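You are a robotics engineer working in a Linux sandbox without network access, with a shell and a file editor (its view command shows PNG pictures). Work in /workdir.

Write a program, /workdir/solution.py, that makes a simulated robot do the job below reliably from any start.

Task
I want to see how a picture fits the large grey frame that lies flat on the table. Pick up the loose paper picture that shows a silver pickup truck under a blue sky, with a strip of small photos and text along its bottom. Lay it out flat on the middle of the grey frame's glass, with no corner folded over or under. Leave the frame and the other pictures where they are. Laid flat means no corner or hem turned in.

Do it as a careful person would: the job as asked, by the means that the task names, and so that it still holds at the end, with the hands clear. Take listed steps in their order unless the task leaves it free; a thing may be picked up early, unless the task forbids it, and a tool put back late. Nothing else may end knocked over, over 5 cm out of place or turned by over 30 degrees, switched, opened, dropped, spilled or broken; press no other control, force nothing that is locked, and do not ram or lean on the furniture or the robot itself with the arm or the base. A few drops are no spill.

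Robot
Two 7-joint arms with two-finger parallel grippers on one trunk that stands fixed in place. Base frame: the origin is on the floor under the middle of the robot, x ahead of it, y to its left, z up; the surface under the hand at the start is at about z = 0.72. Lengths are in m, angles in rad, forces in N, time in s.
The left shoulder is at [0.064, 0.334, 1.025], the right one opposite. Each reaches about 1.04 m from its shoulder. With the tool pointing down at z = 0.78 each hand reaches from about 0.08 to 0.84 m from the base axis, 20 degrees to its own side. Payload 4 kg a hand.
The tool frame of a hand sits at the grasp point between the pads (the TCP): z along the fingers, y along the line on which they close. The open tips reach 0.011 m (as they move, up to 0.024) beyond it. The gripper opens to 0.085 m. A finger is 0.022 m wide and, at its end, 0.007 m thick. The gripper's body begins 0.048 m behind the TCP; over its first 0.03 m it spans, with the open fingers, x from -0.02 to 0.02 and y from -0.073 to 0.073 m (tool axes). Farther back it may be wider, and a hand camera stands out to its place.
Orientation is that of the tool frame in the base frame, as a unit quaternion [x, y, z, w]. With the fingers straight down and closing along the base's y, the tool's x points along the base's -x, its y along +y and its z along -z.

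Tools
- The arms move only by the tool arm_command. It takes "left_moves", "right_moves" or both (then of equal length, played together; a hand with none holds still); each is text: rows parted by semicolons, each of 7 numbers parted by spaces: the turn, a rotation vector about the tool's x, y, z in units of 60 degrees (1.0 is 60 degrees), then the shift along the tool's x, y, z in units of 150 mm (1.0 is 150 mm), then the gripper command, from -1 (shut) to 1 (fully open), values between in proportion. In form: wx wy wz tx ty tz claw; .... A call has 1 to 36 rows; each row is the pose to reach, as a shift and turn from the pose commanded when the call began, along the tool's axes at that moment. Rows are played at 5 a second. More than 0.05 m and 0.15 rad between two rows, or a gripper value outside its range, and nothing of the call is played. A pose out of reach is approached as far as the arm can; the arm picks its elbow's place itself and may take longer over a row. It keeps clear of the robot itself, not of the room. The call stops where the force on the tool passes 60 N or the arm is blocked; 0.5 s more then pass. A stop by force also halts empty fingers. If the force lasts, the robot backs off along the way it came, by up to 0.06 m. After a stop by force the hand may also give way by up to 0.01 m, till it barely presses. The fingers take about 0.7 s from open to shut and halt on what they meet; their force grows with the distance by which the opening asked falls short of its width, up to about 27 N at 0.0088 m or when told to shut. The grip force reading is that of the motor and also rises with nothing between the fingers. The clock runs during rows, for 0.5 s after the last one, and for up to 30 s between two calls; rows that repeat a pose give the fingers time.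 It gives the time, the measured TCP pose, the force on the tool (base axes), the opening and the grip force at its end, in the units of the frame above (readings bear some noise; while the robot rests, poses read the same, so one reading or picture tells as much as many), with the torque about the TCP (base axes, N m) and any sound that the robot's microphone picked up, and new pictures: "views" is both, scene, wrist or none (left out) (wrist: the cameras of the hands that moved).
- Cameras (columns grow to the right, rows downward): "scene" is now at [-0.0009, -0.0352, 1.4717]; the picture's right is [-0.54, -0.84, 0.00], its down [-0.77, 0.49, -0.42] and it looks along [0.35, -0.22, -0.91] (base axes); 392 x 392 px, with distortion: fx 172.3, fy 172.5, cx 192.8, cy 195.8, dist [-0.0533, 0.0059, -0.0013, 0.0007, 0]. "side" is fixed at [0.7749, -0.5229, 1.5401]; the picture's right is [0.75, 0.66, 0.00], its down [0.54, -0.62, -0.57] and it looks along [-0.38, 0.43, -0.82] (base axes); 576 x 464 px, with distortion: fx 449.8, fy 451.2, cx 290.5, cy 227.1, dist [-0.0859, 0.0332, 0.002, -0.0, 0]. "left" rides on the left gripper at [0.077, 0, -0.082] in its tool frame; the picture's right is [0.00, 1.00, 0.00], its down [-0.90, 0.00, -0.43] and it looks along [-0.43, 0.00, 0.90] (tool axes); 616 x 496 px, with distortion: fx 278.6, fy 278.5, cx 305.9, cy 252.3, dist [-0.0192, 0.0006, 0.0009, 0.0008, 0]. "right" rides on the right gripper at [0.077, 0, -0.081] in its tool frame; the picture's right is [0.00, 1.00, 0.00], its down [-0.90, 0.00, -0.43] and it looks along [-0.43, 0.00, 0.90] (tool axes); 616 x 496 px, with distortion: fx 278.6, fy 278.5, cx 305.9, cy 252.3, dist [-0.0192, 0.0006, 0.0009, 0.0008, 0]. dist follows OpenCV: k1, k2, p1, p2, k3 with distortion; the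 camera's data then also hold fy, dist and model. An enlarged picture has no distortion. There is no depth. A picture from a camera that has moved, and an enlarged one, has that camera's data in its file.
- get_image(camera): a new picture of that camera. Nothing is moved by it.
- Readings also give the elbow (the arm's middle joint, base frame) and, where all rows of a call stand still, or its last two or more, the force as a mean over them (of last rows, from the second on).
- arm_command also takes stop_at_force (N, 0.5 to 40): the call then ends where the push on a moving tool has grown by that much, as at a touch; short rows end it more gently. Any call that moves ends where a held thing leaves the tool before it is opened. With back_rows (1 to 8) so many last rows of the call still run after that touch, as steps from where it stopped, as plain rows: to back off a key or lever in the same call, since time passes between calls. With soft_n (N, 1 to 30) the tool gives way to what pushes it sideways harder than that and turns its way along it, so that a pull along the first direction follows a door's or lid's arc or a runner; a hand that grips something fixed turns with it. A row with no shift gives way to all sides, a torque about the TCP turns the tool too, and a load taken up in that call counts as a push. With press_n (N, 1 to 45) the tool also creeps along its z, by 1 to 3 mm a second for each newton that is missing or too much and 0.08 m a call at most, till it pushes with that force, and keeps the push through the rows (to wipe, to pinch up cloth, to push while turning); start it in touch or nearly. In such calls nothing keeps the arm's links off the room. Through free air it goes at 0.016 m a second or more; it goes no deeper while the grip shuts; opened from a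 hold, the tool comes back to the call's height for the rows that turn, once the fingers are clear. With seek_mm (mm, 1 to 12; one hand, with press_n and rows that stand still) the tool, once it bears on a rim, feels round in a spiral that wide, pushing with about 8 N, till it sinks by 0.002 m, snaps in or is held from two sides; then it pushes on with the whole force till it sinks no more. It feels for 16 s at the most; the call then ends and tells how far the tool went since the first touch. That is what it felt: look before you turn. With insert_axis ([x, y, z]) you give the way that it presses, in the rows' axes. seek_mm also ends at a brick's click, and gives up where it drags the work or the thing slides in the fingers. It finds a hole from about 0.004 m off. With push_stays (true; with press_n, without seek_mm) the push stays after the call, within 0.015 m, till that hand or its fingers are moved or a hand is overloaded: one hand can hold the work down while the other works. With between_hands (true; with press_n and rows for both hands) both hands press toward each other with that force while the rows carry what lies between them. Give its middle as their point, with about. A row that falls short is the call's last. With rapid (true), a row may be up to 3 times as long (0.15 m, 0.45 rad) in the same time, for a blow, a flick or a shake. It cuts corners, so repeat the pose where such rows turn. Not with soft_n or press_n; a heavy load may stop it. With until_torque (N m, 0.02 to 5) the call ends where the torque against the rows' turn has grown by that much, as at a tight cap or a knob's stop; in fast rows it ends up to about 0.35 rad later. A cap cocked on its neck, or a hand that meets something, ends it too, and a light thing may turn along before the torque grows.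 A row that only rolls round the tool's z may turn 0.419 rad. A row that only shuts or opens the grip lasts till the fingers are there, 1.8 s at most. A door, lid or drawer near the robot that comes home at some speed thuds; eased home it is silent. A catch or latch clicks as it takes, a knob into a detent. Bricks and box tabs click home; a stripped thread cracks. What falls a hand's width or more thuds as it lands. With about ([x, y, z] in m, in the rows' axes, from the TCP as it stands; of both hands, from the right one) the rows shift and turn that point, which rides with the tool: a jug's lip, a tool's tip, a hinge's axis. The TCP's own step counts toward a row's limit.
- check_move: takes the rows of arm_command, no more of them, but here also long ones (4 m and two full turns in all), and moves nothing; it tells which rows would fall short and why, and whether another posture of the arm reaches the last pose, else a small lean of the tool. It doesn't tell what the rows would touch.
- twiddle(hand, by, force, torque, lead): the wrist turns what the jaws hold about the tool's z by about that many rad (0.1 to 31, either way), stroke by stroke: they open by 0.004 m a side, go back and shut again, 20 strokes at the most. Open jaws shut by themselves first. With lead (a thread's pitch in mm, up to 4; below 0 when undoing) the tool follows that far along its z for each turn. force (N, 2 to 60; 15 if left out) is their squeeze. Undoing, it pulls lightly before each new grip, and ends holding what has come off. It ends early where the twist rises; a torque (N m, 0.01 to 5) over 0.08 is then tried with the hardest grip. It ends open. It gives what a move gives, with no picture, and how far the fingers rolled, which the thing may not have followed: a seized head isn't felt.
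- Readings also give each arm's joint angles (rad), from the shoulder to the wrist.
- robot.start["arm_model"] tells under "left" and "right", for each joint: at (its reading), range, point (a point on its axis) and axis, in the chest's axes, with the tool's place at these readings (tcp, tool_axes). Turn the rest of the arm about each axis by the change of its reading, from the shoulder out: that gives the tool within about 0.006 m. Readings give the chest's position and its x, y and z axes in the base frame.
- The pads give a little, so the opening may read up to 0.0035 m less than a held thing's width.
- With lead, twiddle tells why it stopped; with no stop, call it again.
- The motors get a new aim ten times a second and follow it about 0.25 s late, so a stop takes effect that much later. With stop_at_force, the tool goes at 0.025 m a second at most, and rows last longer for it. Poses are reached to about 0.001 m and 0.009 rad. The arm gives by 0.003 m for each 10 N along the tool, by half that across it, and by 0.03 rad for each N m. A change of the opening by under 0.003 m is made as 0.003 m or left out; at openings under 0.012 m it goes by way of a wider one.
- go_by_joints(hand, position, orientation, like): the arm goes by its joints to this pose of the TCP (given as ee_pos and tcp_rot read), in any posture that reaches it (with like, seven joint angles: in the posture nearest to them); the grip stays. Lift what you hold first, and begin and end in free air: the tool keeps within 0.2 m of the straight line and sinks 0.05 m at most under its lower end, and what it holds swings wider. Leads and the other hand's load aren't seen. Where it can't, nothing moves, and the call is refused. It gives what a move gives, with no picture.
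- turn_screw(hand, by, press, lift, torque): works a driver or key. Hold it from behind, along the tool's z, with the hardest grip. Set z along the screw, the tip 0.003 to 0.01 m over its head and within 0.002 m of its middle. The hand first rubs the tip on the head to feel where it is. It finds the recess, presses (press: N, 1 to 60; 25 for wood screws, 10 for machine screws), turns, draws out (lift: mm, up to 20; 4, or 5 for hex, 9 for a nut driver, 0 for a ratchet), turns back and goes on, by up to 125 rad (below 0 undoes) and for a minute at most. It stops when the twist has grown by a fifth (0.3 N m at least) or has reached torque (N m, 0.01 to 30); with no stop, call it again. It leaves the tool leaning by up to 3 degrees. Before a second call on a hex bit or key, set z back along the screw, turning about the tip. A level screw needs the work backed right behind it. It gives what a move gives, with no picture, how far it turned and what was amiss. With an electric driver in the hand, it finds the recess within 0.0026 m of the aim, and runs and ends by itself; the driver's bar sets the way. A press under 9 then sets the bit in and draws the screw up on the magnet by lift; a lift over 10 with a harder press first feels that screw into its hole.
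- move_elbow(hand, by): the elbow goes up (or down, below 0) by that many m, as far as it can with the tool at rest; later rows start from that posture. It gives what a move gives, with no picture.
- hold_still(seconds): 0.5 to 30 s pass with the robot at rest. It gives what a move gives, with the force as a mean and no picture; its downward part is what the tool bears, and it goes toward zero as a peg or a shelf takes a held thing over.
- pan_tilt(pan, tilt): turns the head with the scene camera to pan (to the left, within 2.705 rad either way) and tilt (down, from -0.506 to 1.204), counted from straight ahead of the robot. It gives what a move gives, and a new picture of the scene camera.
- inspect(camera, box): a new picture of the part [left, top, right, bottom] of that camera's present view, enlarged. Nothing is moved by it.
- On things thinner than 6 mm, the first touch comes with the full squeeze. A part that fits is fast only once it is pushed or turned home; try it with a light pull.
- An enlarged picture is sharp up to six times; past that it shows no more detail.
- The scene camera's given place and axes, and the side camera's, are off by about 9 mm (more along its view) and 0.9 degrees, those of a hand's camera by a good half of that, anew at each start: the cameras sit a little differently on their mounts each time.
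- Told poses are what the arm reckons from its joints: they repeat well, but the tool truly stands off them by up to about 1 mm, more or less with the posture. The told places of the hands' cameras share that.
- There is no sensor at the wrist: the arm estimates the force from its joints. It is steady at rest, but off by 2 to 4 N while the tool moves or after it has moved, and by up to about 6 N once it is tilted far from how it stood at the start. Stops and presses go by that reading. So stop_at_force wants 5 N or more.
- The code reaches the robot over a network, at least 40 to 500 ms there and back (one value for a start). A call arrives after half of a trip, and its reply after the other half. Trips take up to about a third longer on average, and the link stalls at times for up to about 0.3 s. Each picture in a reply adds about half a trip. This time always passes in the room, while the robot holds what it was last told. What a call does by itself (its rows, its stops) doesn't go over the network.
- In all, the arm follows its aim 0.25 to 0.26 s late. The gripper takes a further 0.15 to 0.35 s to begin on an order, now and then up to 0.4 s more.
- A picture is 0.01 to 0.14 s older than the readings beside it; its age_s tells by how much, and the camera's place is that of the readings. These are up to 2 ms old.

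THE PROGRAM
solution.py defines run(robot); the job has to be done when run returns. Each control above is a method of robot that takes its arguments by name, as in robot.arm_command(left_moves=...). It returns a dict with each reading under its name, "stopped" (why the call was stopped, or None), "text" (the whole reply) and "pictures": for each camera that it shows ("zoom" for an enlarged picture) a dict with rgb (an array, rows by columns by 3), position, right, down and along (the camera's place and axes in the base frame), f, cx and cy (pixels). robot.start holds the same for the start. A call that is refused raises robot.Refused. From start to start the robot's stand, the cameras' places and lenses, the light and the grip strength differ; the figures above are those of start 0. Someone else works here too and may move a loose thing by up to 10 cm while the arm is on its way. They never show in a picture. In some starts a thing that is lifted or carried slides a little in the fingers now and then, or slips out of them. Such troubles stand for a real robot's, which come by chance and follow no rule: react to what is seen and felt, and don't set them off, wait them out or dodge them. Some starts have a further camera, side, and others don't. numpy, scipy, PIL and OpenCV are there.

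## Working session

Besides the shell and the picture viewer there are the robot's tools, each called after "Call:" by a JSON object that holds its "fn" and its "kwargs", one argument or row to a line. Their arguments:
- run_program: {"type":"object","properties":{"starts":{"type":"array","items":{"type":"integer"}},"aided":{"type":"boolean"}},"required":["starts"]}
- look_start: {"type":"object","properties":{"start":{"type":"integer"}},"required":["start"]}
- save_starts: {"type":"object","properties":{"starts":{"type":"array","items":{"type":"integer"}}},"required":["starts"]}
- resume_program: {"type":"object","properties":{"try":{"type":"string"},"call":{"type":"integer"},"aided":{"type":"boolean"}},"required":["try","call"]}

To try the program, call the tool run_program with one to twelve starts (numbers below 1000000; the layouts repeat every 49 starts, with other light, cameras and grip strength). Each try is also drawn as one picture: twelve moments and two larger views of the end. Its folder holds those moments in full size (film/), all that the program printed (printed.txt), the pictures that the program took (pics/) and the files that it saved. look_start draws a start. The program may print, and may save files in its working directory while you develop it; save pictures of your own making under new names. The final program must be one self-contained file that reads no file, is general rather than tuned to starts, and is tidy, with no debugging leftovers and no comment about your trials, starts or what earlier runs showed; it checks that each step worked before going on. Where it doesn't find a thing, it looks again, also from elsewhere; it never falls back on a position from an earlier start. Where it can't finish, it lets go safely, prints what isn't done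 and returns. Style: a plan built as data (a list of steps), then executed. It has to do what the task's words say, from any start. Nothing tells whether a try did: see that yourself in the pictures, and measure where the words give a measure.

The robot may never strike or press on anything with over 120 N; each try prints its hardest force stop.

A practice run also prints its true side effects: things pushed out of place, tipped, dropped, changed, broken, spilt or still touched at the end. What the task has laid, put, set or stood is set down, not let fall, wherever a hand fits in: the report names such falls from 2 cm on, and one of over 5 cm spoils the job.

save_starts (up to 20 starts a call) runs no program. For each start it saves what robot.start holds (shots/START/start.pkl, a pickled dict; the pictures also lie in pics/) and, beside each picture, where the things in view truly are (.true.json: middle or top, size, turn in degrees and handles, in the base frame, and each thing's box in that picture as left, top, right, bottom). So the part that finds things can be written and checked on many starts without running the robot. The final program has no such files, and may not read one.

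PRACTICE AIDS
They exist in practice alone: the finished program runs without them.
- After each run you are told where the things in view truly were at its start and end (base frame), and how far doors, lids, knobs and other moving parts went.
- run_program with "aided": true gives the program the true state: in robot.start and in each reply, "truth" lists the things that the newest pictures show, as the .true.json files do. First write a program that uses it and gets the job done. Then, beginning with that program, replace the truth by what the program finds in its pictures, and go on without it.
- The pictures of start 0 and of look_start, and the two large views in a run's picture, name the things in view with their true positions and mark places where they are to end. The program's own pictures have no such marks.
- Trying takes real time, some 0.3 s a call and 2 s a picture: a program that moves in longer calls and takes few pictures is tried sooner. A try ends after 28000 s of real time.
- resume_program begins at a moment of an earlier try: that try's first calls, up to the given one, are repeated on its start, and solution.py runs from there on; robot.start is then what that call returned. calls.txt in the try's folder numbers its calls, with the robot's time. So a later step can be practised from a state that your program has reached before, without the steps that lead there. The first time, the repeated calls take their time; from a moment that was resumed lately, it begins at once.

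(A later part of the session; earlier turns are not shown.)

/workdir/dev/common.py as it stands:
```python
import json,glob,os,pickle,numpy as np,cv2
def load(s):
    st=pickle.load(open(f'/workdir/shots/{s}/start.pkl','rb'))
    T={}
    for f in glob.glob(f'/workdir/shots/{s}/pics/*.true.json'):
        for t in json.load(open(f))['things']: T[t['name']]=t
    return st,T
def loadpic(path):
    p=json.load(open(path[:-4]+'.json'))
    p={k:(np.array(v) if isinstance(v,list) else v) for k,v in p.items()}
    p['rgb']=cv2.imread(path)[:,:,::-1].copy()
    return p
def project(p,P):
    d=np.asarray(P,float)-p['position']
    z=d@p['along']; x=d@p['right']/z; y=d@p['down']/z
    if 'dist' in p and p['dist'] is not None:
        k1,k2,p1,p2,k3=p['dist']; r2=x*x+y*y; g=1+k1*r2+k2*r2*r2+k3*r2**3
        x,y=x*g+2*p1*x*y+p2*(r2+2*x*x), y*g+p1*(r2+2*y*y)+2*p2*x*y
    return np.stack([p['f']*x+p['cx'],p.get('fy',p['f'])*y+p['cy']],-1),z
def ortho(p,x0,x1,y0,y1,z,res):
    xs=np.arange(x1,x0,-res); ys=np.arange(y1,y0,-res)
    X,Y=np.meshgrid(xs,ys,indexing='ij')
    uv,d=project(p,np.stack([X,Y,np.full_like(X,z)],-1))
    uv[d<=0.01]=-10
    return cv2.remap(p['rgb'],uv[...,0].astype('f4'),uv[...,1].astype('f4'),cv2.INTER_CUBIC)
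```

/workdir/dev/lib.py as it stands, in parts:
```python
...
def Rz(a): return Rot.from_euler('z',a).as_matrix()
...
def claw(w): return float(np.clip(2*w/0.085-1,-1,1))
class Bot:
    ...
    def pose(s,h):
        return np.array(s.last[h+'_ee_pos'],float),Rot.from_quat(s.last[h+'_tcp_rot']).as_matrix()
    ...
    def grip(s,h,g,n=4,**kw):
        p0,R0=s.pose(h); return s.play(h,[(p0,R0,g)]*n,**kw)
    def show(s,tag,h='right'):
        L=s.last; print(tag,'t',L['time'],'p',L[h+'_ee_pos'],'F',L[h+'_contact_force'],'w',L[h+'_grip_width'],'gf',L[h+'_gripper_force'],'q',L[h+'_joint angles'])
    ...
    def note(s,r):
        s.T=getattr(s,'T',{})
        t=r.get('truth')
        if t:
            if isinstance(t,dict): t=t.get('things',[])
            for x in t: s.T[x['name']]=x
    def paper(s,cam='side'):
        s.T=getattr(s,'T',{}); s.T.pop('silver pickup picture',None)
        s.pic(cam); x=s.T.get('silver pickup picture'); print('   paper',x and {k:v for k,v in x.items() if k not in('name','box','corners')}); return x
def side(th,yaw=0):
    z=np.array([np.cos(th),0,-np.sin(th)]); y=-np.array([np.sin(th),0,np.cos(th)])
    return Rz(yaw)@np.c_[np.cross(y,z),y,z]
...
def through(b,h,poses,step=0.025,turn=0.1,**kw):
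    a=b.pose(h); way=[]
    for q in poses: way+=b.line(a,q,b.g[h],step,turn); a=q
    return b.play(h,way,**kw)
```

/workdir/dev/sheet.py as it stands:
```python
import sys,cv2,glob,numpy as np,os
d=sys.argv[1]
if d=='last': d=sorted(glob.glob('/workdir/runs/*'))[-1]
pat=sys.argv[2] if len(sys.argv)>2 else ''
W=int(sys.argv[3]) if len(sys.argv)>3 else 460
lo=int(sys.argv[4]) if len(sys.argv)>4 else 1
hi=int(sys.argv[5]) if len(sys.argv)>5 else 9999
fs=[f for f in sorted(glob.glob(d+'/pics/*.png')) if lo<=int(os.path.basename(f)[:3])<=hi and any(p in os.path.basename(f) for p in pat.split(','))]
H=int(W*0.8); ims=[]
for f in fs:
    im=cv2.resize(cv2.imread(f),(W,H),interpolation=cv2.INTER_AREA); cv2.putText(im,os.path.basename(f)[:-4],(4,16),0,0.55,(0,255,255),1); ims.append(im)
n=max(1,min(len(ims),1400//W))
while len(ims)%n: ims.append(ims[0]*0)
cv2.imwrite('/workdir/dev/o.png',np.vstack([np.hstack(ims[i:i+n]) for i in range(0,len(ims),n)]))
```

View /workdir/dev/o.png

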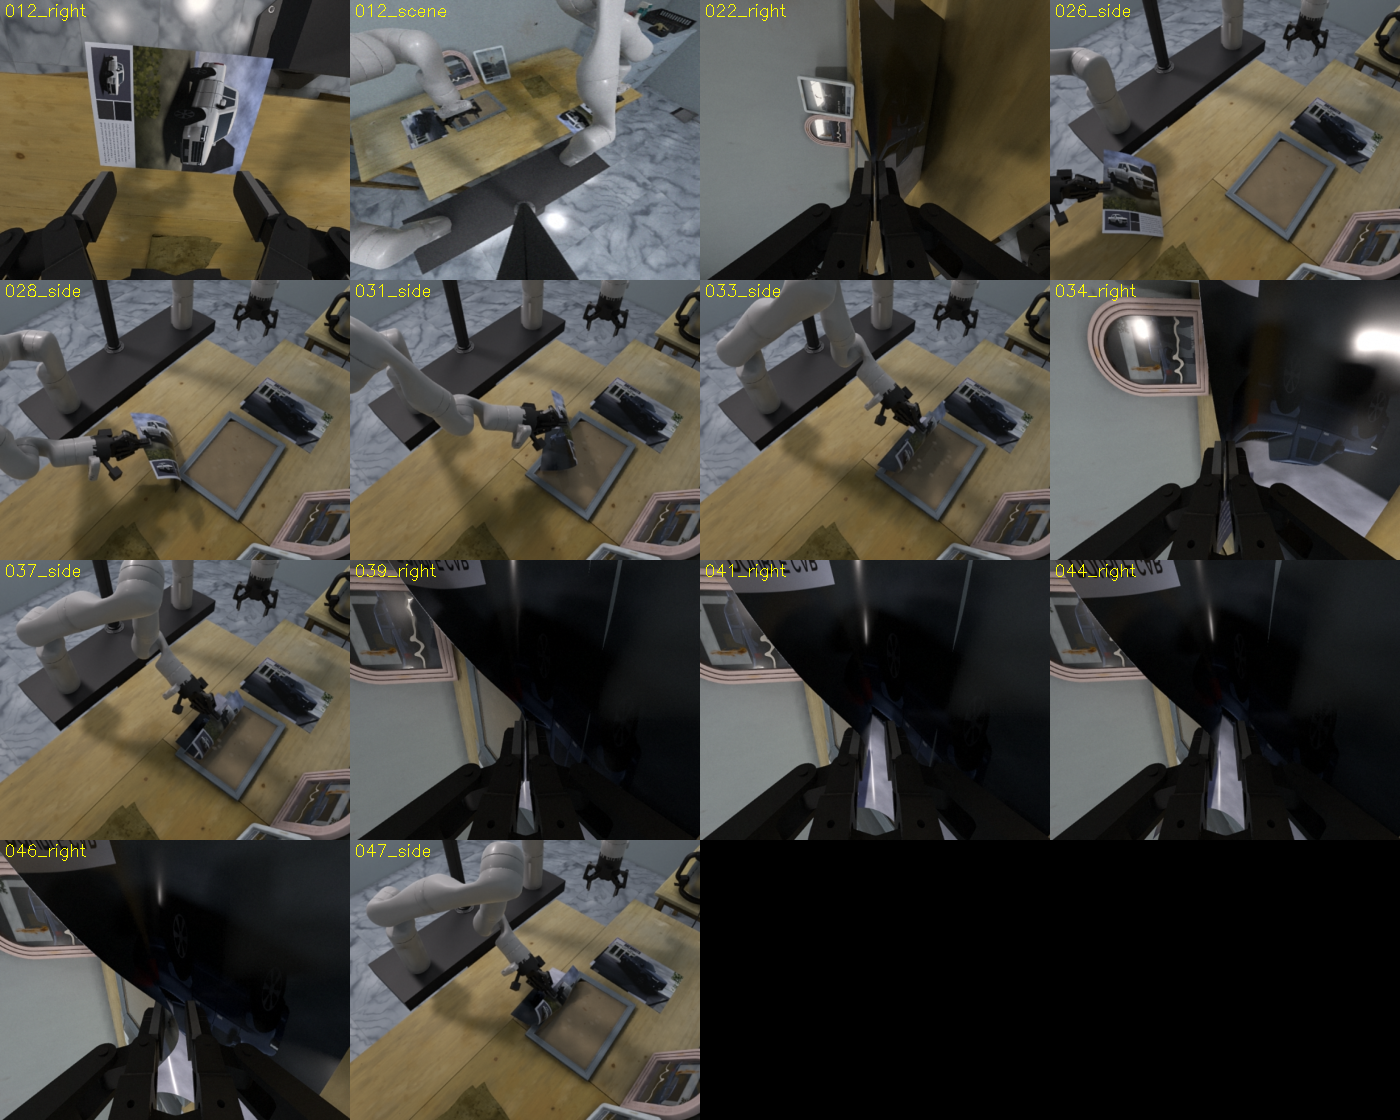

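```bash
cd /workdir; cat runs/008_start0/calls.txt | head -20; head -5 runs/008_start0/printed.txt | cut -c1-200
cat > dev/e5.py <<'E'
def run(robot):
    b=Bot(robot); b.note(robot.start); D=np.radians
    b.g['right']=-1
    for z,th in ((0.94,20),(0.94,5),(0.94,-10),(0.94,-25),(0.94,-10),(0.94,5)):
        through(b,'right',[(np.array([0.38,-0.50,z]),side(D(th),D(55)))],step=0.02,turn=0.06); b.show('tilt %d'%th)
        x=b.paper()
        if x:
            p,R=b.pose('right'); print('    rel',np.round((np.array(x['own_corners'])-p)@Rz(D(55)),3).tolist())
E
cat dev/lib.py dev/e5.py > solution.py
```

```text
1 2.9 s arm_command
2 5.7 s arm_command
3 7.7 s arm_command
4 8.2 s get_image
5 13.2 s arm_command
6 13.7 s get_image
7 16.2 s arm_command
8 17.9 s arm_command
9 21.9 s arm_command
10 23.6 s arm_command
11 35.1 s go_by_joints
12 38.4 s arm_command
13 40.2 s arm_command
14 43.4 s arm_command
15 43.7 s get_image
16 44.2 s check_move
17 46.6 s arm_command
18 47.0 s get_image
19 50.3 s arm_command
20 50.6 s get_image
pre t 35.1 p [0.0976, -0.6002, 0.85] F [1.1, -1.7, -0.8] w 0.0405 gf 0.2 q [-2.124, 0.967, 0.281, 2.11, 2.251, -1.45, -1.484]
in t 38.4 p [0.1578, -0.6003, 0.7305] F [-0.6, -0.5, -1.5] w 0.0405 gf 0.1 q [-2.072, 1.292, 0.145, 2.082, 2.039, -1.232, -1.286]
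shut t 40.2 p [0.1573, -0.5993, 0.7299] F [-0.4, 0.1, -1.7] w 0.0015 gf 26.9 q [-2.073, 1.293, 0.147, 2.084, 2.039, -1.232, -1.283]
lift t 43.4 p [0.2398, -0.6005, 0.8604] F [0.3, 0.0, -1.1] w 0.0015 gf 27.0 q [-1.812, 0.92, 0.066, 2.147, 2.119, -1.306, -1.606]
   paper {'centre': [0.305, -0.585, 0.798], 'top_z': 0.867, 'own_corners': [[0.271, -0.725, 0.866], [0.393, -0.694, 0.72], [0.33, -0.447, 0.72], [0.207, -0.478, 0.866]], 'lies_open': 0.68}
```

Call:
{"fn": "resume_program", "kwargs": {
  "try": "runs/008_start0",
  "call": 14,
  "aided": true
}}

```text
start 0: the program ran to its end; ended at 59 s after 12 calls; force stops 0; side effects: silver print is still touched; picture: runs/009_start0/film.png
truly, at the start (base frame, m): silver pickup picture middle [0.38, -0.45, 0.72], its own corners [[0.272, -0.569, 0.72], [0.466, -0.586, 0.72], [0.488, -0.332, 0.72], [0.294, -0.315, 0.72]], 100% lying open; grey frame recess top [0.655, -0.1, 0.728], turned 93.0 degrees; rag middle [0.645, -0.56, 0.722], its own corners [[0.554, -0.457, 0.721], [0.535, -0.487, 0.723], [0.751, -0.496, 0.724], [0.762, -0.49, 0.721]], 50% lying open; large picture frame middle [0.655, -0.1, 0.727], turned 93.0 degrees; grey frame glass middle [0.655, -0.1, 0.727], turned 93.0 degrees; spotted backing board middle [0.655, -0.1, 0.724], turned 93.0 degrees; picture frame middle [0.887, -0.374, 0.834], turned -99.0 degrees; white frame pane middle [0.891, -0.375, 0.831], turned -99.0 degrees; two pickups picture middle [0.892, -0.375, 0.831], its own corners [[0.862, -0.286, 0.73], [0.837, -0.451, 0.73], [0.922, -0.464, 0.932], [0.947, -0.299, 0.932]], 41% lying open
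truly, at the end (base frame, m): silver pickup picture middle [0.42, -0.447, 0.882], its own corners [[0.484, -0.576, 0.948], [0.553, -0.48, 0.8], [0.344, -0.334, 0.798], [0.276, -0.429, 0.948]], 63% lying open; grey frame recess top [0.655, -0.1, 0.728], turned 93.0 degrees; purple brochure page middle [0.685, 0.212, 0.72], its own corners [[0.536, 0.118, 0.72], [0.826, 0.106, 0.72], [0.834, 0.305, 0.72], [0.545, 0.318, 0.721]], 100% lying open; black pickup picture middle [0.696, 0.207, 0.721], its own corners [[0.548, 0.102, 0.72], [0.845, 0.102, 0.72], [0.845, 0.312, 0.72], [0.548, 0.312, 0.721]], 100% lying open; rag middle [0.645, -0.56, 0.722], its own corners [[0.554, -0.457, 0.721], [0.535, -0.487, 0.723], [0.751, -0.496, 0.724], [0.762, -0.49, 0.721]], 50% lying open
 0.782, -0.127, 1.89, 2.295, -1.449, -2.012]
   paper {'centre': [0.415, -0.451, 0.873], 'top_z': 0.949, 'own_corners': [[0.485, -0.575, 0.946], [0.543, -0.489, 0.785], [0.338, -0.338, 0.79], [0.277, -0.427, 0.949]], 'lies_open': 0.57}
    rel [[-0.002, -0.128, 0.006], [0.102, -0.126, -0.155], [0.108, 0.128, -0.15], [0.0, 0.127, 0.009]]
tilt 5 t 49.1 p [0.3797, -0.5006, 0.94] F [-2.1, 3.3, -0.9] w 0.0015 gf 26.9 q [-1.379, 0.981, -0.192, 1.848, 2.269, -1.564, -1.923]
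   paper {'centre': [0.421, -0.445, 0.884], 'top_z': 0.948, 'own_corners': [[0.483, -0.576, 0.948], [0.558, -0.474, 0.808], [0.347, -0.332, 0.801], [0.276, -0.429, 0.947]], 'lies_open': 0.66}
    rel [[-0.003, -0.128, 0.008], [0.124, -0.131, -0.132], [0.119, 0.123, -0.139], [-0.001, 0.126, 0.007]]
tilt -10 t 51.4 p [0.3797, -0.4997, 0.9405] F [-1.0, 3.1, -2.3] w 0.0015 gf 26.7 q [-1.407, 1.183, -0.246, 1.789, 2.251, -1.689, -1.852]
   paper {'centre': [0.423, -0.438, 0.898], 'top_z': 0.951, 'own_corners': [[0.483, -0.577, 0.946], [0.556, -0.462, 0.815], [0.353, -0.309, 0.834], [0.275, -0.431, 0.951]], 'lies_open': 0.74}
    rel [[-0.004, -0.129, 0.005], [0.132, -0.123, -0.126], [0.141, 0.131, -0.107], [-0.004, 0.125, 0.01]]
tilt -25 t 53.7 p [0.3801, -0.4998, 0.939] F [-0.4, 2.5, 0.7] w 0.0015 gf 26.6 q [-1.408, 1.375, -0.3, 1.73, 2.236, -1.806, -1.815]
   paper {'centre': [0.426, -0.435, 0.91], 'top_z': 0.949, 'own_corners': [[0.482, -0.578, 0.946], [0.57, -0.452, 0.844], [0.361, -0.306, 0.845], [0.274, -0.433, 0.949]], 'lies_open': 0.81}
    rel [[-0.006, -0.128, 0.007], [0.148, -0.128, -0.095], [0.148, 0.127, -0.094], [-0.006, 0.125, 0.01]]
tilt -10 t 56.1 p [0.3797, -0.5001, 0.9405] F [-1.0, 2.4, -0.2] w 0.0015 gf 27.0 q [-1.41, 1.18, -0.248, 1.791, 2.253, -1.684, -1.859]
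   paper {'centre': [0.424, -0.439, 0.897], 'top_z': 0.949, 'own_corners': [[0.483, -0.577, 0.948], [0.563, -0.463, 0.822], [0.354, -0.317, 0.823], [0.275, -0.431, 0.949]], 'lies_open': 0.73}
    rel [[-0.004, -0.129, 0.007], [0.136, -0.129, -0.119], [0.135, 0.126, -0.118], [-0.003, 0.125, 0.008]]
tilt 5 t 58.4 p [0.3797, -0.5002, 0.9403] F [-1.5, 3.1, -1.5] w 0.0015 gf 27.3 q [-1.374, 0.981, -0.185, 1.848, 2.265, -1.569, -1.911]
   paper {'centre': [0.42, -0.447, 0.882], 'top_z': 0.948, 'own_corners': [[0.484, -0.576, 0.948], [0.554, -0.478, 0.802], [0.345, -0.333, 0.799], [0.276, -0.429, 0.948]], 'lies_open': 0.64}
    rel [[-0.002, -0.129, 0.008], [0.118, -0.13, -0.138], [0.117, 0.124, -0.141], [-0.001, 0.126, 0.008]]
```

```bash
cd /workdir; cat $(ls -d runs/* | tail -1)/printed.txt | grep -v "   paper"| cut -c1-260; python3 dev/sheet.py last 'side' 350 12
```

```text
tilt 20 t 46.8 p [0.3809, -0.5, 0.9401] F [-1.4, 3.2, 0.0] w 0.0015 gf 26.6 q [-1.297, 0.782, -0.127, 1.89, 2.295, -1.449, -2.012]
    rel [[-0.002, -0.128, 0.006], [0.102, -0.126, -0.155], [0.108, 0.128, -0.15], [0.0, 0.127, 0.009]]
tilt 5 t 49.1 p [0.3797, -0.5006, 0.94] F [-2.1, 3.3, -0.9] w 0.0015 gf 26.9 q [-1.379, 0.981, -0.192, 1.848, 2.269, -1.564, -1.923]
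    rel [[-0.003, -0.128, 0.008], [0.124, -0.131, -0.132], [0.119, 0.123, -0.139], [-0.001, 0.126, 0.007]]
tilt -10 t 51.4 p [0.3797, -0.4997, 0.9405] F [-1.0, 3.1, -2.3] w 0.0015 gf 26.7 q [-1.407, 1.183, -0.246, 1.789, 2.251, -1.689, -1.852]
    rel [[-0.004, -0.129, 0.005], [0.132, -0.123, -0.126], [0.141, 0.131, -0.107], [-0.004, 0.125, 0.01]]
tilt -25 t 53.7 p [0.3801, -0.4998, 0.939] F [-0.4, 2.5, 0.7] w 0.0015 gf 26.6 q [-1.408, 1.375, -0.3, 1.73, 2.236, -1.806, -1.815]
    rel [[-0.006, -0.128, 0.007], [0.148, -0.128, -0.095], [0.148, 0.127, -0.094], [-0.006, 0.125, 0.01]]
tilt -10 t 56.1 p [0.3797, -0.5001, 0.9405] F [-1.0, 2.4, -0.2] w 0.0015 gf 27.0 q [-1.41, 1.18, -0.248, 1.791, 2.253, -1.684, -1.859]
    rel [[-0.004, -0.129, 0.007], [0.136, -0.129, -0.119], [0.135, 0.126, -0.118], [-0.003, 0.125, 0.008]]
tilt 5 t 58.4 p [0.3797, -0.5002, 0.9403] F [-1.5, 3.1, -1.5] w 0.0015 gf 27.3 q [-1.374, 0.981, -0.185, 1.848, 2.265, -1.569, -1.911]
    rel [[-0.002, -0.129, 0.008], [0.118, -0.13, -0.138], [0.117, 0.124, -0.141], [-0.001, 0.126, 0.008]]
```

View /workdir/dev/o.png

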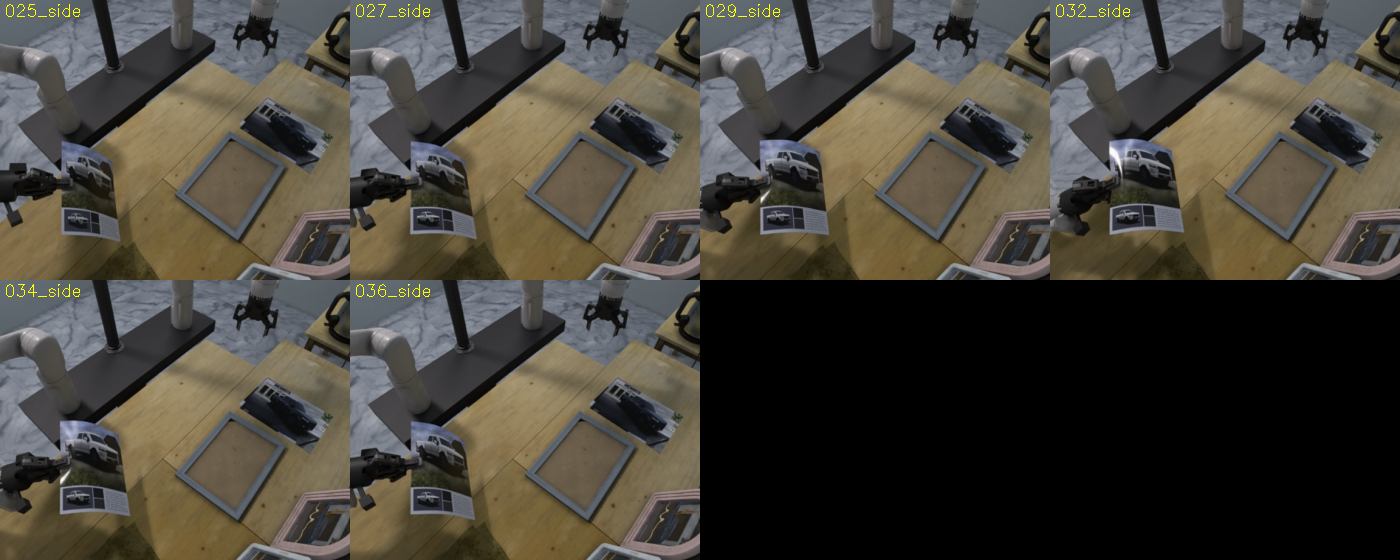

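```bash
cd /workdir; cat > dev/e6.py <<'E'
def run(robot):
    b=Bot(robot); b.note(robot.start); D=np.radians
    b.g['right']=-1
    u=np.array([np.cos(D(3)),np.sin(D(3)),0]); c=np.array([0.655,-0.1,0.728]); Z=np.array([0,0,1.])
    land=0.083; end=0.0975
    hov=c+u*(land-0.108)+Z*0.195
    poses=[(np.array([0.30,-0.58,0.925]),side(D(18),D(30))),(np.array([0.36,-0.5,0.925]),side(D(18),D(55))),(np.array([0.47,-0.3,0.925]),side(D(18),D(62))),(np.array([0.58,-0.13,0.925]),side(D(18),D(50))),(hov,side(D(18),D(3)))]
    through(b,'right',poses,step=0.025,turn=0.08); b.show('hover'); b.paper()
    L=0.191
    def arc(h,far,th): return (c+u*(far-np.sqrt(L*L-h*h))+Z*h,side(D(th),D(3)))
    through(b,'right',[(hov-Z*0.04,side(D(18),D(3))),arc(0.14,land,20),arc(0.12,land,22),arc(0.10,land,25)],step=0.01); b.show('down'); b.paper()
    through(b,'right',[arc(0.08,land,28),arc(0.06,land+0.005,32),arc(0.034,end,35)],step=0.008); b.show('down'); b.paper('right')
    g,R=b.pose('right')
    b.grip('right',claw(0.016),n=2); b.show('open'); b.paper('right')
    through(b,'right',[(g-0.02*u,R)],step=0.005); b.show('back'); b.paper('right')
    through(b,'right',[(g-0.05*u+[0,0,0.003],R)],step=0.005); b.show('back'); b.paper('right')
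    through(b,'right',[(g-0.05*u+[0,0,0.06],R)],step=0.02); b.paper('right')
    b.paper()
    r=robot.inspect(camera='side',box=[270,200,490,410])
E
cat dev/lib.py dev/e6.py > solution.py
```

```text
(no output)
```

Call:
{"fn": "resume_program", "kwargs": {
  "try": "runs/008_start0",
  "call": 14,
  "aided": true
}}

```text
start 0: the program ran to its end; ended at 71 s after 17 calls; force stops 0; side effects: none; picture: runs/010_start0/film.png
truly, at the start (base frame, m): silver pickup picture middle [0.38, -0.45, 0.72], its own corners [[0.272, -0.569, 0.72], [0.466, -0.586, 0.72], [0.488, -0.332, 0.72], [0.294, -0.315, 0.72]], 100% lying open; grey frame recess top [0.655, -0.1, 0.728], turned 93.0 degrees; rag middle [0.645, -0.56, 0.722], its own corners [[0.554, -0.457, 0.721], [0.535, -0.487, 0.723], [0.751, -0.496, 0.724], [0.762, -0.49, 0.721]], 50% lying open; large picture frame middle [0.655, -0.1, 0.727], turned 93.0 degrees; grey frame glass middle [0.655, -0.1, 0.727], turned 93.0 degrees; spotted backing board middle [0.655, -0.1, 0.724], turned 93.0 degrees; picture frame middle [0.887, -0.374, 0.834], turned -99.0 degrees; white frame pane middle [0.891, -0.375, 0.831], turned -99.0 degrees; two pickups picture middle [0.892, -0.375, 0.831], its own corners [[0.862, -0.286, 0.73], [0.837, -0.451, 0.73], [0.922, -0.464, 0.932], [0.947, -0.299, 0.932]], 41% lying open
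truly, at the end (base frame, m): silver pickup picture middle [0.653, -0.103, 0.728], its own corners [[0.563, -0.235, 0.731], [0.757, -0.225, 0.728], [0.744, 0.03, 0.728], [0.549, 0.019, 0.731]], 100% lying open; grey frame recess top [0.655, -0.1, 0.728], turned 93.0 degrees; large picture frame middle [0.655, -0.1, 0.727], turned 93.0 degrees; grey frame glass middle [0.655, -0.1, 0.727], turned 93.0 degrees; spotted backing board middle [0.655, -0.1, 0.724], turned 93.0 degrees; purple brochure page middle [0.685, 0.212, 0.72], its own corners [[0.536, 0.118, 0.72], [0.826, 0.106, 0.72], [0.834, 0.305, 0.72], [0.545, 0.318, 0.721]], 100% lying open; black pickup picture middle [0.696, 0.207, 0.721], its own corners [[0.548, 0.102, 0.72], [0.845, 0.102, 0.72], [0.845, 0.312, 0.72], [0.548, 0.312, 0.721]], 100% lying open; arched picture frame middle [0.951, -0.151, 0.845], turned -90.0 degrees; pink frame pane middle [0.956, -0.151, 0.842], turned -90.0 degrees; arched pickup picture middle [0.952, -0.151, 0.832], its own corners [[0.913, -0.068, 0.741], [0.913, -0.235, 0.741], [0.987, -0.218, 0.912], [0.987, -0.085, 0.912]], 52% lying open
hover t 53.3 p [0.6297, -0.1014, 0.9228] F [0.6, -0.4, -1.9] w 0.0015 gf 26.9 q [0.276, 0.862, -0.532, 2.182, -0.668, -1.354, -1.134]
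   paper {'centre': [0.692, -0.101, 0.856], 'top_z': 0.931, 'own_corners': [[0.637, -0.231, 0.93], [0.741, -0.226, 0.77], [0.733, 0.029, 0.773], [0.623, 0.023, 0.929]], 'lies_open': 0.57}
down t 57.4 p [0.5745, -0.1041, 0.8277] F [0.0, -1.5, -1.0] w 0.0015 gf 26.7 q [0.346, 1.042, -0.52, 2.262, -0.684, -1.471, -1.258]
   paper {'centre': [0.654, -0.103, 0.774], 'top_z': 0.83, 'own_corners': [[0.568, -0.232, 0.812], [0.743, -0.227, 0.728], [0.733, 0.028, 0.728], [0.559, 0.019, 0.814]], 'lies_open': 0.89}
down t 60.8 p [0.5658, -0.1042, 0.7621] F [0.1, 0.8, -2.2] w 0.0015 gf 26.6 q [0.297, 1.108, -0.538, 2.204, -0.689, -1.316, -1.21]
   paper {'centre': [0.654, -0.103, 0.735], 'top_z': 0.763, 'own_corners': [[0.567, -0.234, 0.759], [0.757, -0.225, 0.728], [0.744, 0.03, 0.728], [0.554, 0.02, 0.756]], 'lies_open': 1.0}
open t 63.0 p [0.5655, -0.1044, 0.7625] F [0.2, 0.4, -0.2] w 0.0155 gf 0.1 q [0.297, 1.108, -0.538, 2.206, -0.689, -1.316, -1.21]
   paper {'centre': [0.654, -0.103, 0.734], 'top_z': 0.757, 'own_corners': [[0.565, -0.235, 0.751], [0.757, -0.225, 0.728], [0.744, 0.03, 0.728], [0.552, 0.02, 0.75]], 'lies_open': 1.0}
back t 65.2 p [0.5456, -0.1052, 0.7616] F [-0.1, -1.5, -0.3] w 0.0155 gf 0.1 q [0.326, 1.119, -0.545, 2.253, -0.703, -1.374, -1.253]
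   paper {'centre': [0.653, -0.103, 0.73], 'top_z': 0.744, 'own_corners': [[0.563, -0.235, 0.738], [0.757, -0.225, 0.728], [0.744, 0.03, 0.728], [0.55, 0.02, 0.739]], 'lies_open': 1.0}
back t 67.7 p [0.5159, -0.1071, 0.7652] F [-0.6, -1.0, -1.9] w 0.0155 gf 0.1 q [0.375, 1.129, -0.559, 2.327, -0.742, -1.456, -1.318]
   paper {'centre': [0.653, -0.103, 0.728], 'top_z': 0.731, 'own_corners': [[0.563, -0.235, 0.731], [0.757, -0.225, 0.728], [0.744, 0.03, 0.728], [0.549, 0.019, 0.731]], 'lies_open': 1.0}
   paper {'centre': [0.653, -0.103, 0.728], 'top_z': 0.731, 'own_corners': [[0.563, -0.235, 0.731], [0.757, -0.225, 0.728], [0.744, 0.03, 0.728], [0.549, 0.019, 0.731]], 'lies_open': 1.0}
   paper {'centre': [0.653, -0.103, 0.728], 'top_z': 0.731, 'own_corners': [[0.563, -0.235, 0.731], [0.757, -0.225, 0.728], [0.744, 0.03, 0.728], [0.549, 0.019, 0.731]], 'lies_open': 1.0}
```

```bash
cd /workdir; cat $(ls -d runs/* | tail -1)/printed.txt | cut -c1-260; python3 dev/sheet.py last '' 460 18
```

```text
hover t 53.3 p [0.6297, -0.1014, 0.9228] F [0.6, -0.4, -1.9] w 0.0015 gf 26.9 q [0.276, 0.862, -0.532, 2.182, -0.668, -1.354, -1.134]
   paper {'centre': [0.692, -0.101, 0.856], 'top_z': 0.931, 'own_corners': [[0.637, -0.231, 0.93], [0.741, -0.226, 0.77], [0.733, 0.029, 0.773], [0.623, 0.023, 0.929]], 'lies_open': 0.57}
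down t 57.4 p [0.5745, -0.1041, 0.8277] F [0.0, -1.5, -1.0] w 0.0015 gf 26.7 q [0.346, 1.042, -0.52, 2.262, -0.684, -1.471, -1.258]
   paper {'centre': [0.654, -0.103, 0.774], 'top_z': 0.83, 'own_corners': [[0.568, -0.232, 0.812], [0.743, -0.227, 0.728], [0.733, 0.028, 0.728], [0.559, 0.019, 0.814]], 'lies_open': 0.89}
down t 60.8 p [0.5658, -0.1042, 0.7621] F [0.1, 0.8, -2.2] w 0.0015 gf 26.6 q [0.297, 1.108, -0.538, 2.204, -0.689, -1.316, -1.21]
   paper {'centre': [0.654, -0.103, 0.735], 'top_z': 0.763, 'own_corners': [[0.567, -0.234, 0.759], [0.757, -0.225, 0.728], [0.744, 0.03, 0.728], [0.554, 0.02, 0.756]], 'lies_open': 1.0}
open t 63.0 p [0.5655, -0.1044, 0.7625] F [0.2, 0.4, -0.2] w 0.0155 gf 0.1 q [0.297, 1.108, -0.538, 2.206, -0.689, -1.316, -1.21]
   paper {'centre': [0.654, -0.103, 0.734], 'top_z': 0.757, 'own_corners': [[0.565, -0.235, 0.751], [0.757, -0.225, 0.728], [0.744, 0.03, 0.728], [0.552, 0.02, 0.75]], 'lies_open': 1.0}
back t 65.2 p [0.5456, -0.1052, 0.7616] F [-0.1, -1.5, -0.3] w 0.0155 gf 0.1 q [0.326, 1.119, -0.545, 2.253, -0.703, -1.374, -1.253]
   paper {'centre': [0.653, -0.103, 0.73], 'top_z': 0.744, 'own_corners': [[0.563, -0.235, 0.738], [0.757, -0.225, 0.728], [0.744, 0.03, 0.728], [0.55, 0.02, 0.739]], 'lies_open': 1.0}
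back t 67.7 p [0.5159, -0.1071, 0.7652] F [-0.6, -1.0, -1.9] w 0.0155 gf 0.1 q [0.375, 1.129, -0.559, 2.327, -0.742, -1.456, -1.318]
   paper {'centre': [0.653, -0.103, 0.728], 'top_z': 0.731, 'own_corners': [[0.563, -0.235, 0.731], [0.757, -0.225, 0.728], [0.744, 0.03, 0.728], [0.549, 0.019, 0.731]], 'lies_open': 1.0}
   paper {'centre': [0.653, -0.103, 0.728], 'top_z': 0.731, 'own_corners': [[0.563, -0.235, 0.731], [0.757, -0.225, 0.728], [0.744, 0.03, 0.728], [0.549, 0.019, 0.731]], 'lies_open': 1.0}
   paper {'centre': [0.653, -0.103, 0.728], 'top_z': 0.731, 'own_corners': [[0.563, -0.235, 0.731], [0.757, -0.225, 0.728], [0.744, 0.03, 0.728], [0.549, 0.019, 0.731]], 'lies_open': 1.0}
```

View /workdir/dev/o.png

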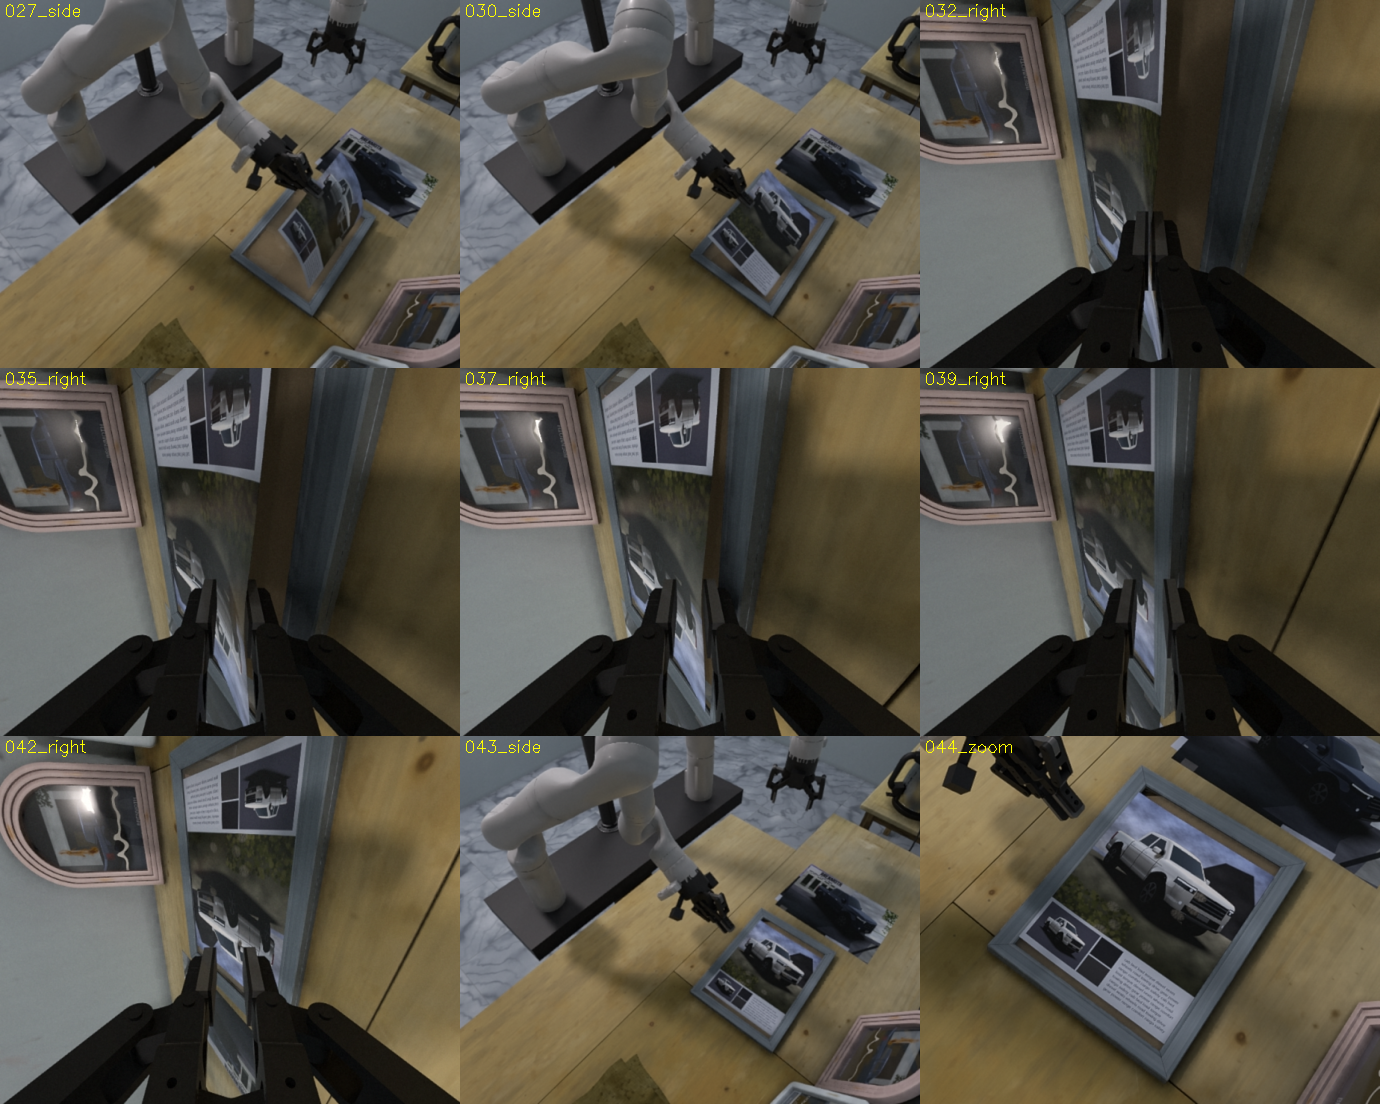

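```bash
cd /workdir/dev; cat > stats.py <<'E'
from common import *
np.set_printoptions(precision=2,suppress=True,linewidth=200)
def feat(rgb):
    L=np.log(rgb.astype('f4')+6); return L[...,2]-(L[...,0]+L[...,1])/2, L.mean(-1)
def samp(p,pts):
    uv,_=project(p,pts); ok=(uv[:,0]>0)&(uv[:,0]<p['rgb'].shape[1]-1)&(uv[:,1]>0)&(uv[:,1]<290)
    if ok.sum()<3: return np.nan,np.nan
    b,l=feat(p['rgb'][uv[ok,1].astype(int),uv[ok,0].astype(int)]); return np.median(b),np.median(l)
def grid(c,yaw,a0,a1,b0,b1,z=0.72):
    A,B=np.meshgrid(np.linspace(a0,a1,12),np.linspace(b0,b1,12)); s,k=np.sin(np.radians(yaw)),np.cos(np.radians(yaw))
    return np.c_[c[0]+A.ravel()*k-B.ravel()*s,c[1]+A.ravel()*s+B.ravel()*k,np.full(A.size,z)]
rows=[]
for s in sorted(map(int,os.listdir('../shots'))):
    st,T=load(s); p=st['pictures']['right']; c=np.array(T['silver pickup picture']['centre']); f=c+[0.275,0.35,0]
    r=[samp(p,g) for g in (grid(c,-5,-.09,.09,.14,.2),grid(c,0,.12,.2,.05,.15),grid(c,-5,-.09,.04,.10,.122),grid(c,-5,0.01,.09,-.122,-.075),grid(c,-5,-.09,.09,-.06,-.03),grid(f,3,-.113,-.1,-.15,.0,.735),grid(f,3,-.08,0,-.13,0,.728),grid(c,0,.18,.25,-.15,-.05))]
    r=np.array(r); rows.append(np.r_[r[0],(r[1:]-r[0]).T.ravel(),p['f']])
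rows=np.array(rows); print('wood b,l | b: wood2 sky strip grass rim back rag | l: same | f')
for q in (0,5,50,95,100): print(q,np.nanpercentile(rows,q,axis=0))
cams=[]
for s in sorted(map(int,os.listdir('../shots'))):
    st,T=load(s); p=st['pictures']['right']
    from scipy.spatial.transform import Rotation as Rot
    R=Rot.from_quat(st['right_tcp_rot']).as_matrix(); cams.append(np.r_[R.T@(p['position']-st['right_ee_pos']),R.T@p['along'],p['f'],p['rgb'].shape[:2],p['dist'][0],st['pictures']['scene']['f'],st['left_ee_pos'],st['head pan, tilt']])
np.set_printoptions(precision=3)
print(np.min(cams,0)); print(np.max(cams,0))
E
python3 stats.py
```

```text
wood b,l | b: wood2 sky strip grass rim back rag | l: same | f
0 [ -0.56   4.2   -0.17   0.71   0.55   0.1    0.37   0.23  -0.17  -0.56   0.02   0.03  -1.09  -0.28  -0.2   -0.76 278.6 ]
5 [ -0.54   4.29  -0.17   0.72   0.55   0.15   0.48   0.24  -0.17  -0.47   0.04   0.34  -0.89  -0.17  -0.19  -0.59 278.6 ]
50 [ -0.46   4.56  -0.14   0.77   0.58   0.2    0.6    0.25  -0.14  -0.24   0.18   0.5   -0.71  -0.07  -0.1   -0.47 278.6 ]
95 [ -0.39   4.89  -0.11   0.79   0.6    0.25   0.62   0.27  -0.12   0.06   0.38   0.69  -0.51   0.12   0.11  -0.28 278.6 ]
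100 [ -0.21   5.03  -0.1    0.8    0.63   0.31   0.63   0.31  -0.1    0.11   0.45   0.72  -0.43   0.19   0.16  -0.22 278.6 ]
[  0.077  -0.     -0.082  -0.432  -0.002   0.902 278.6   496.    616.     -0.019 171.1     0.374  -0.045   0.958  -0.604   0.712]
[  0.079   0.     -0.08   -0.428   0.002   0.904 278.6   496.    616.     -0.019 222.1     0.544   0.122   1.068  -0.232   1.143]
```

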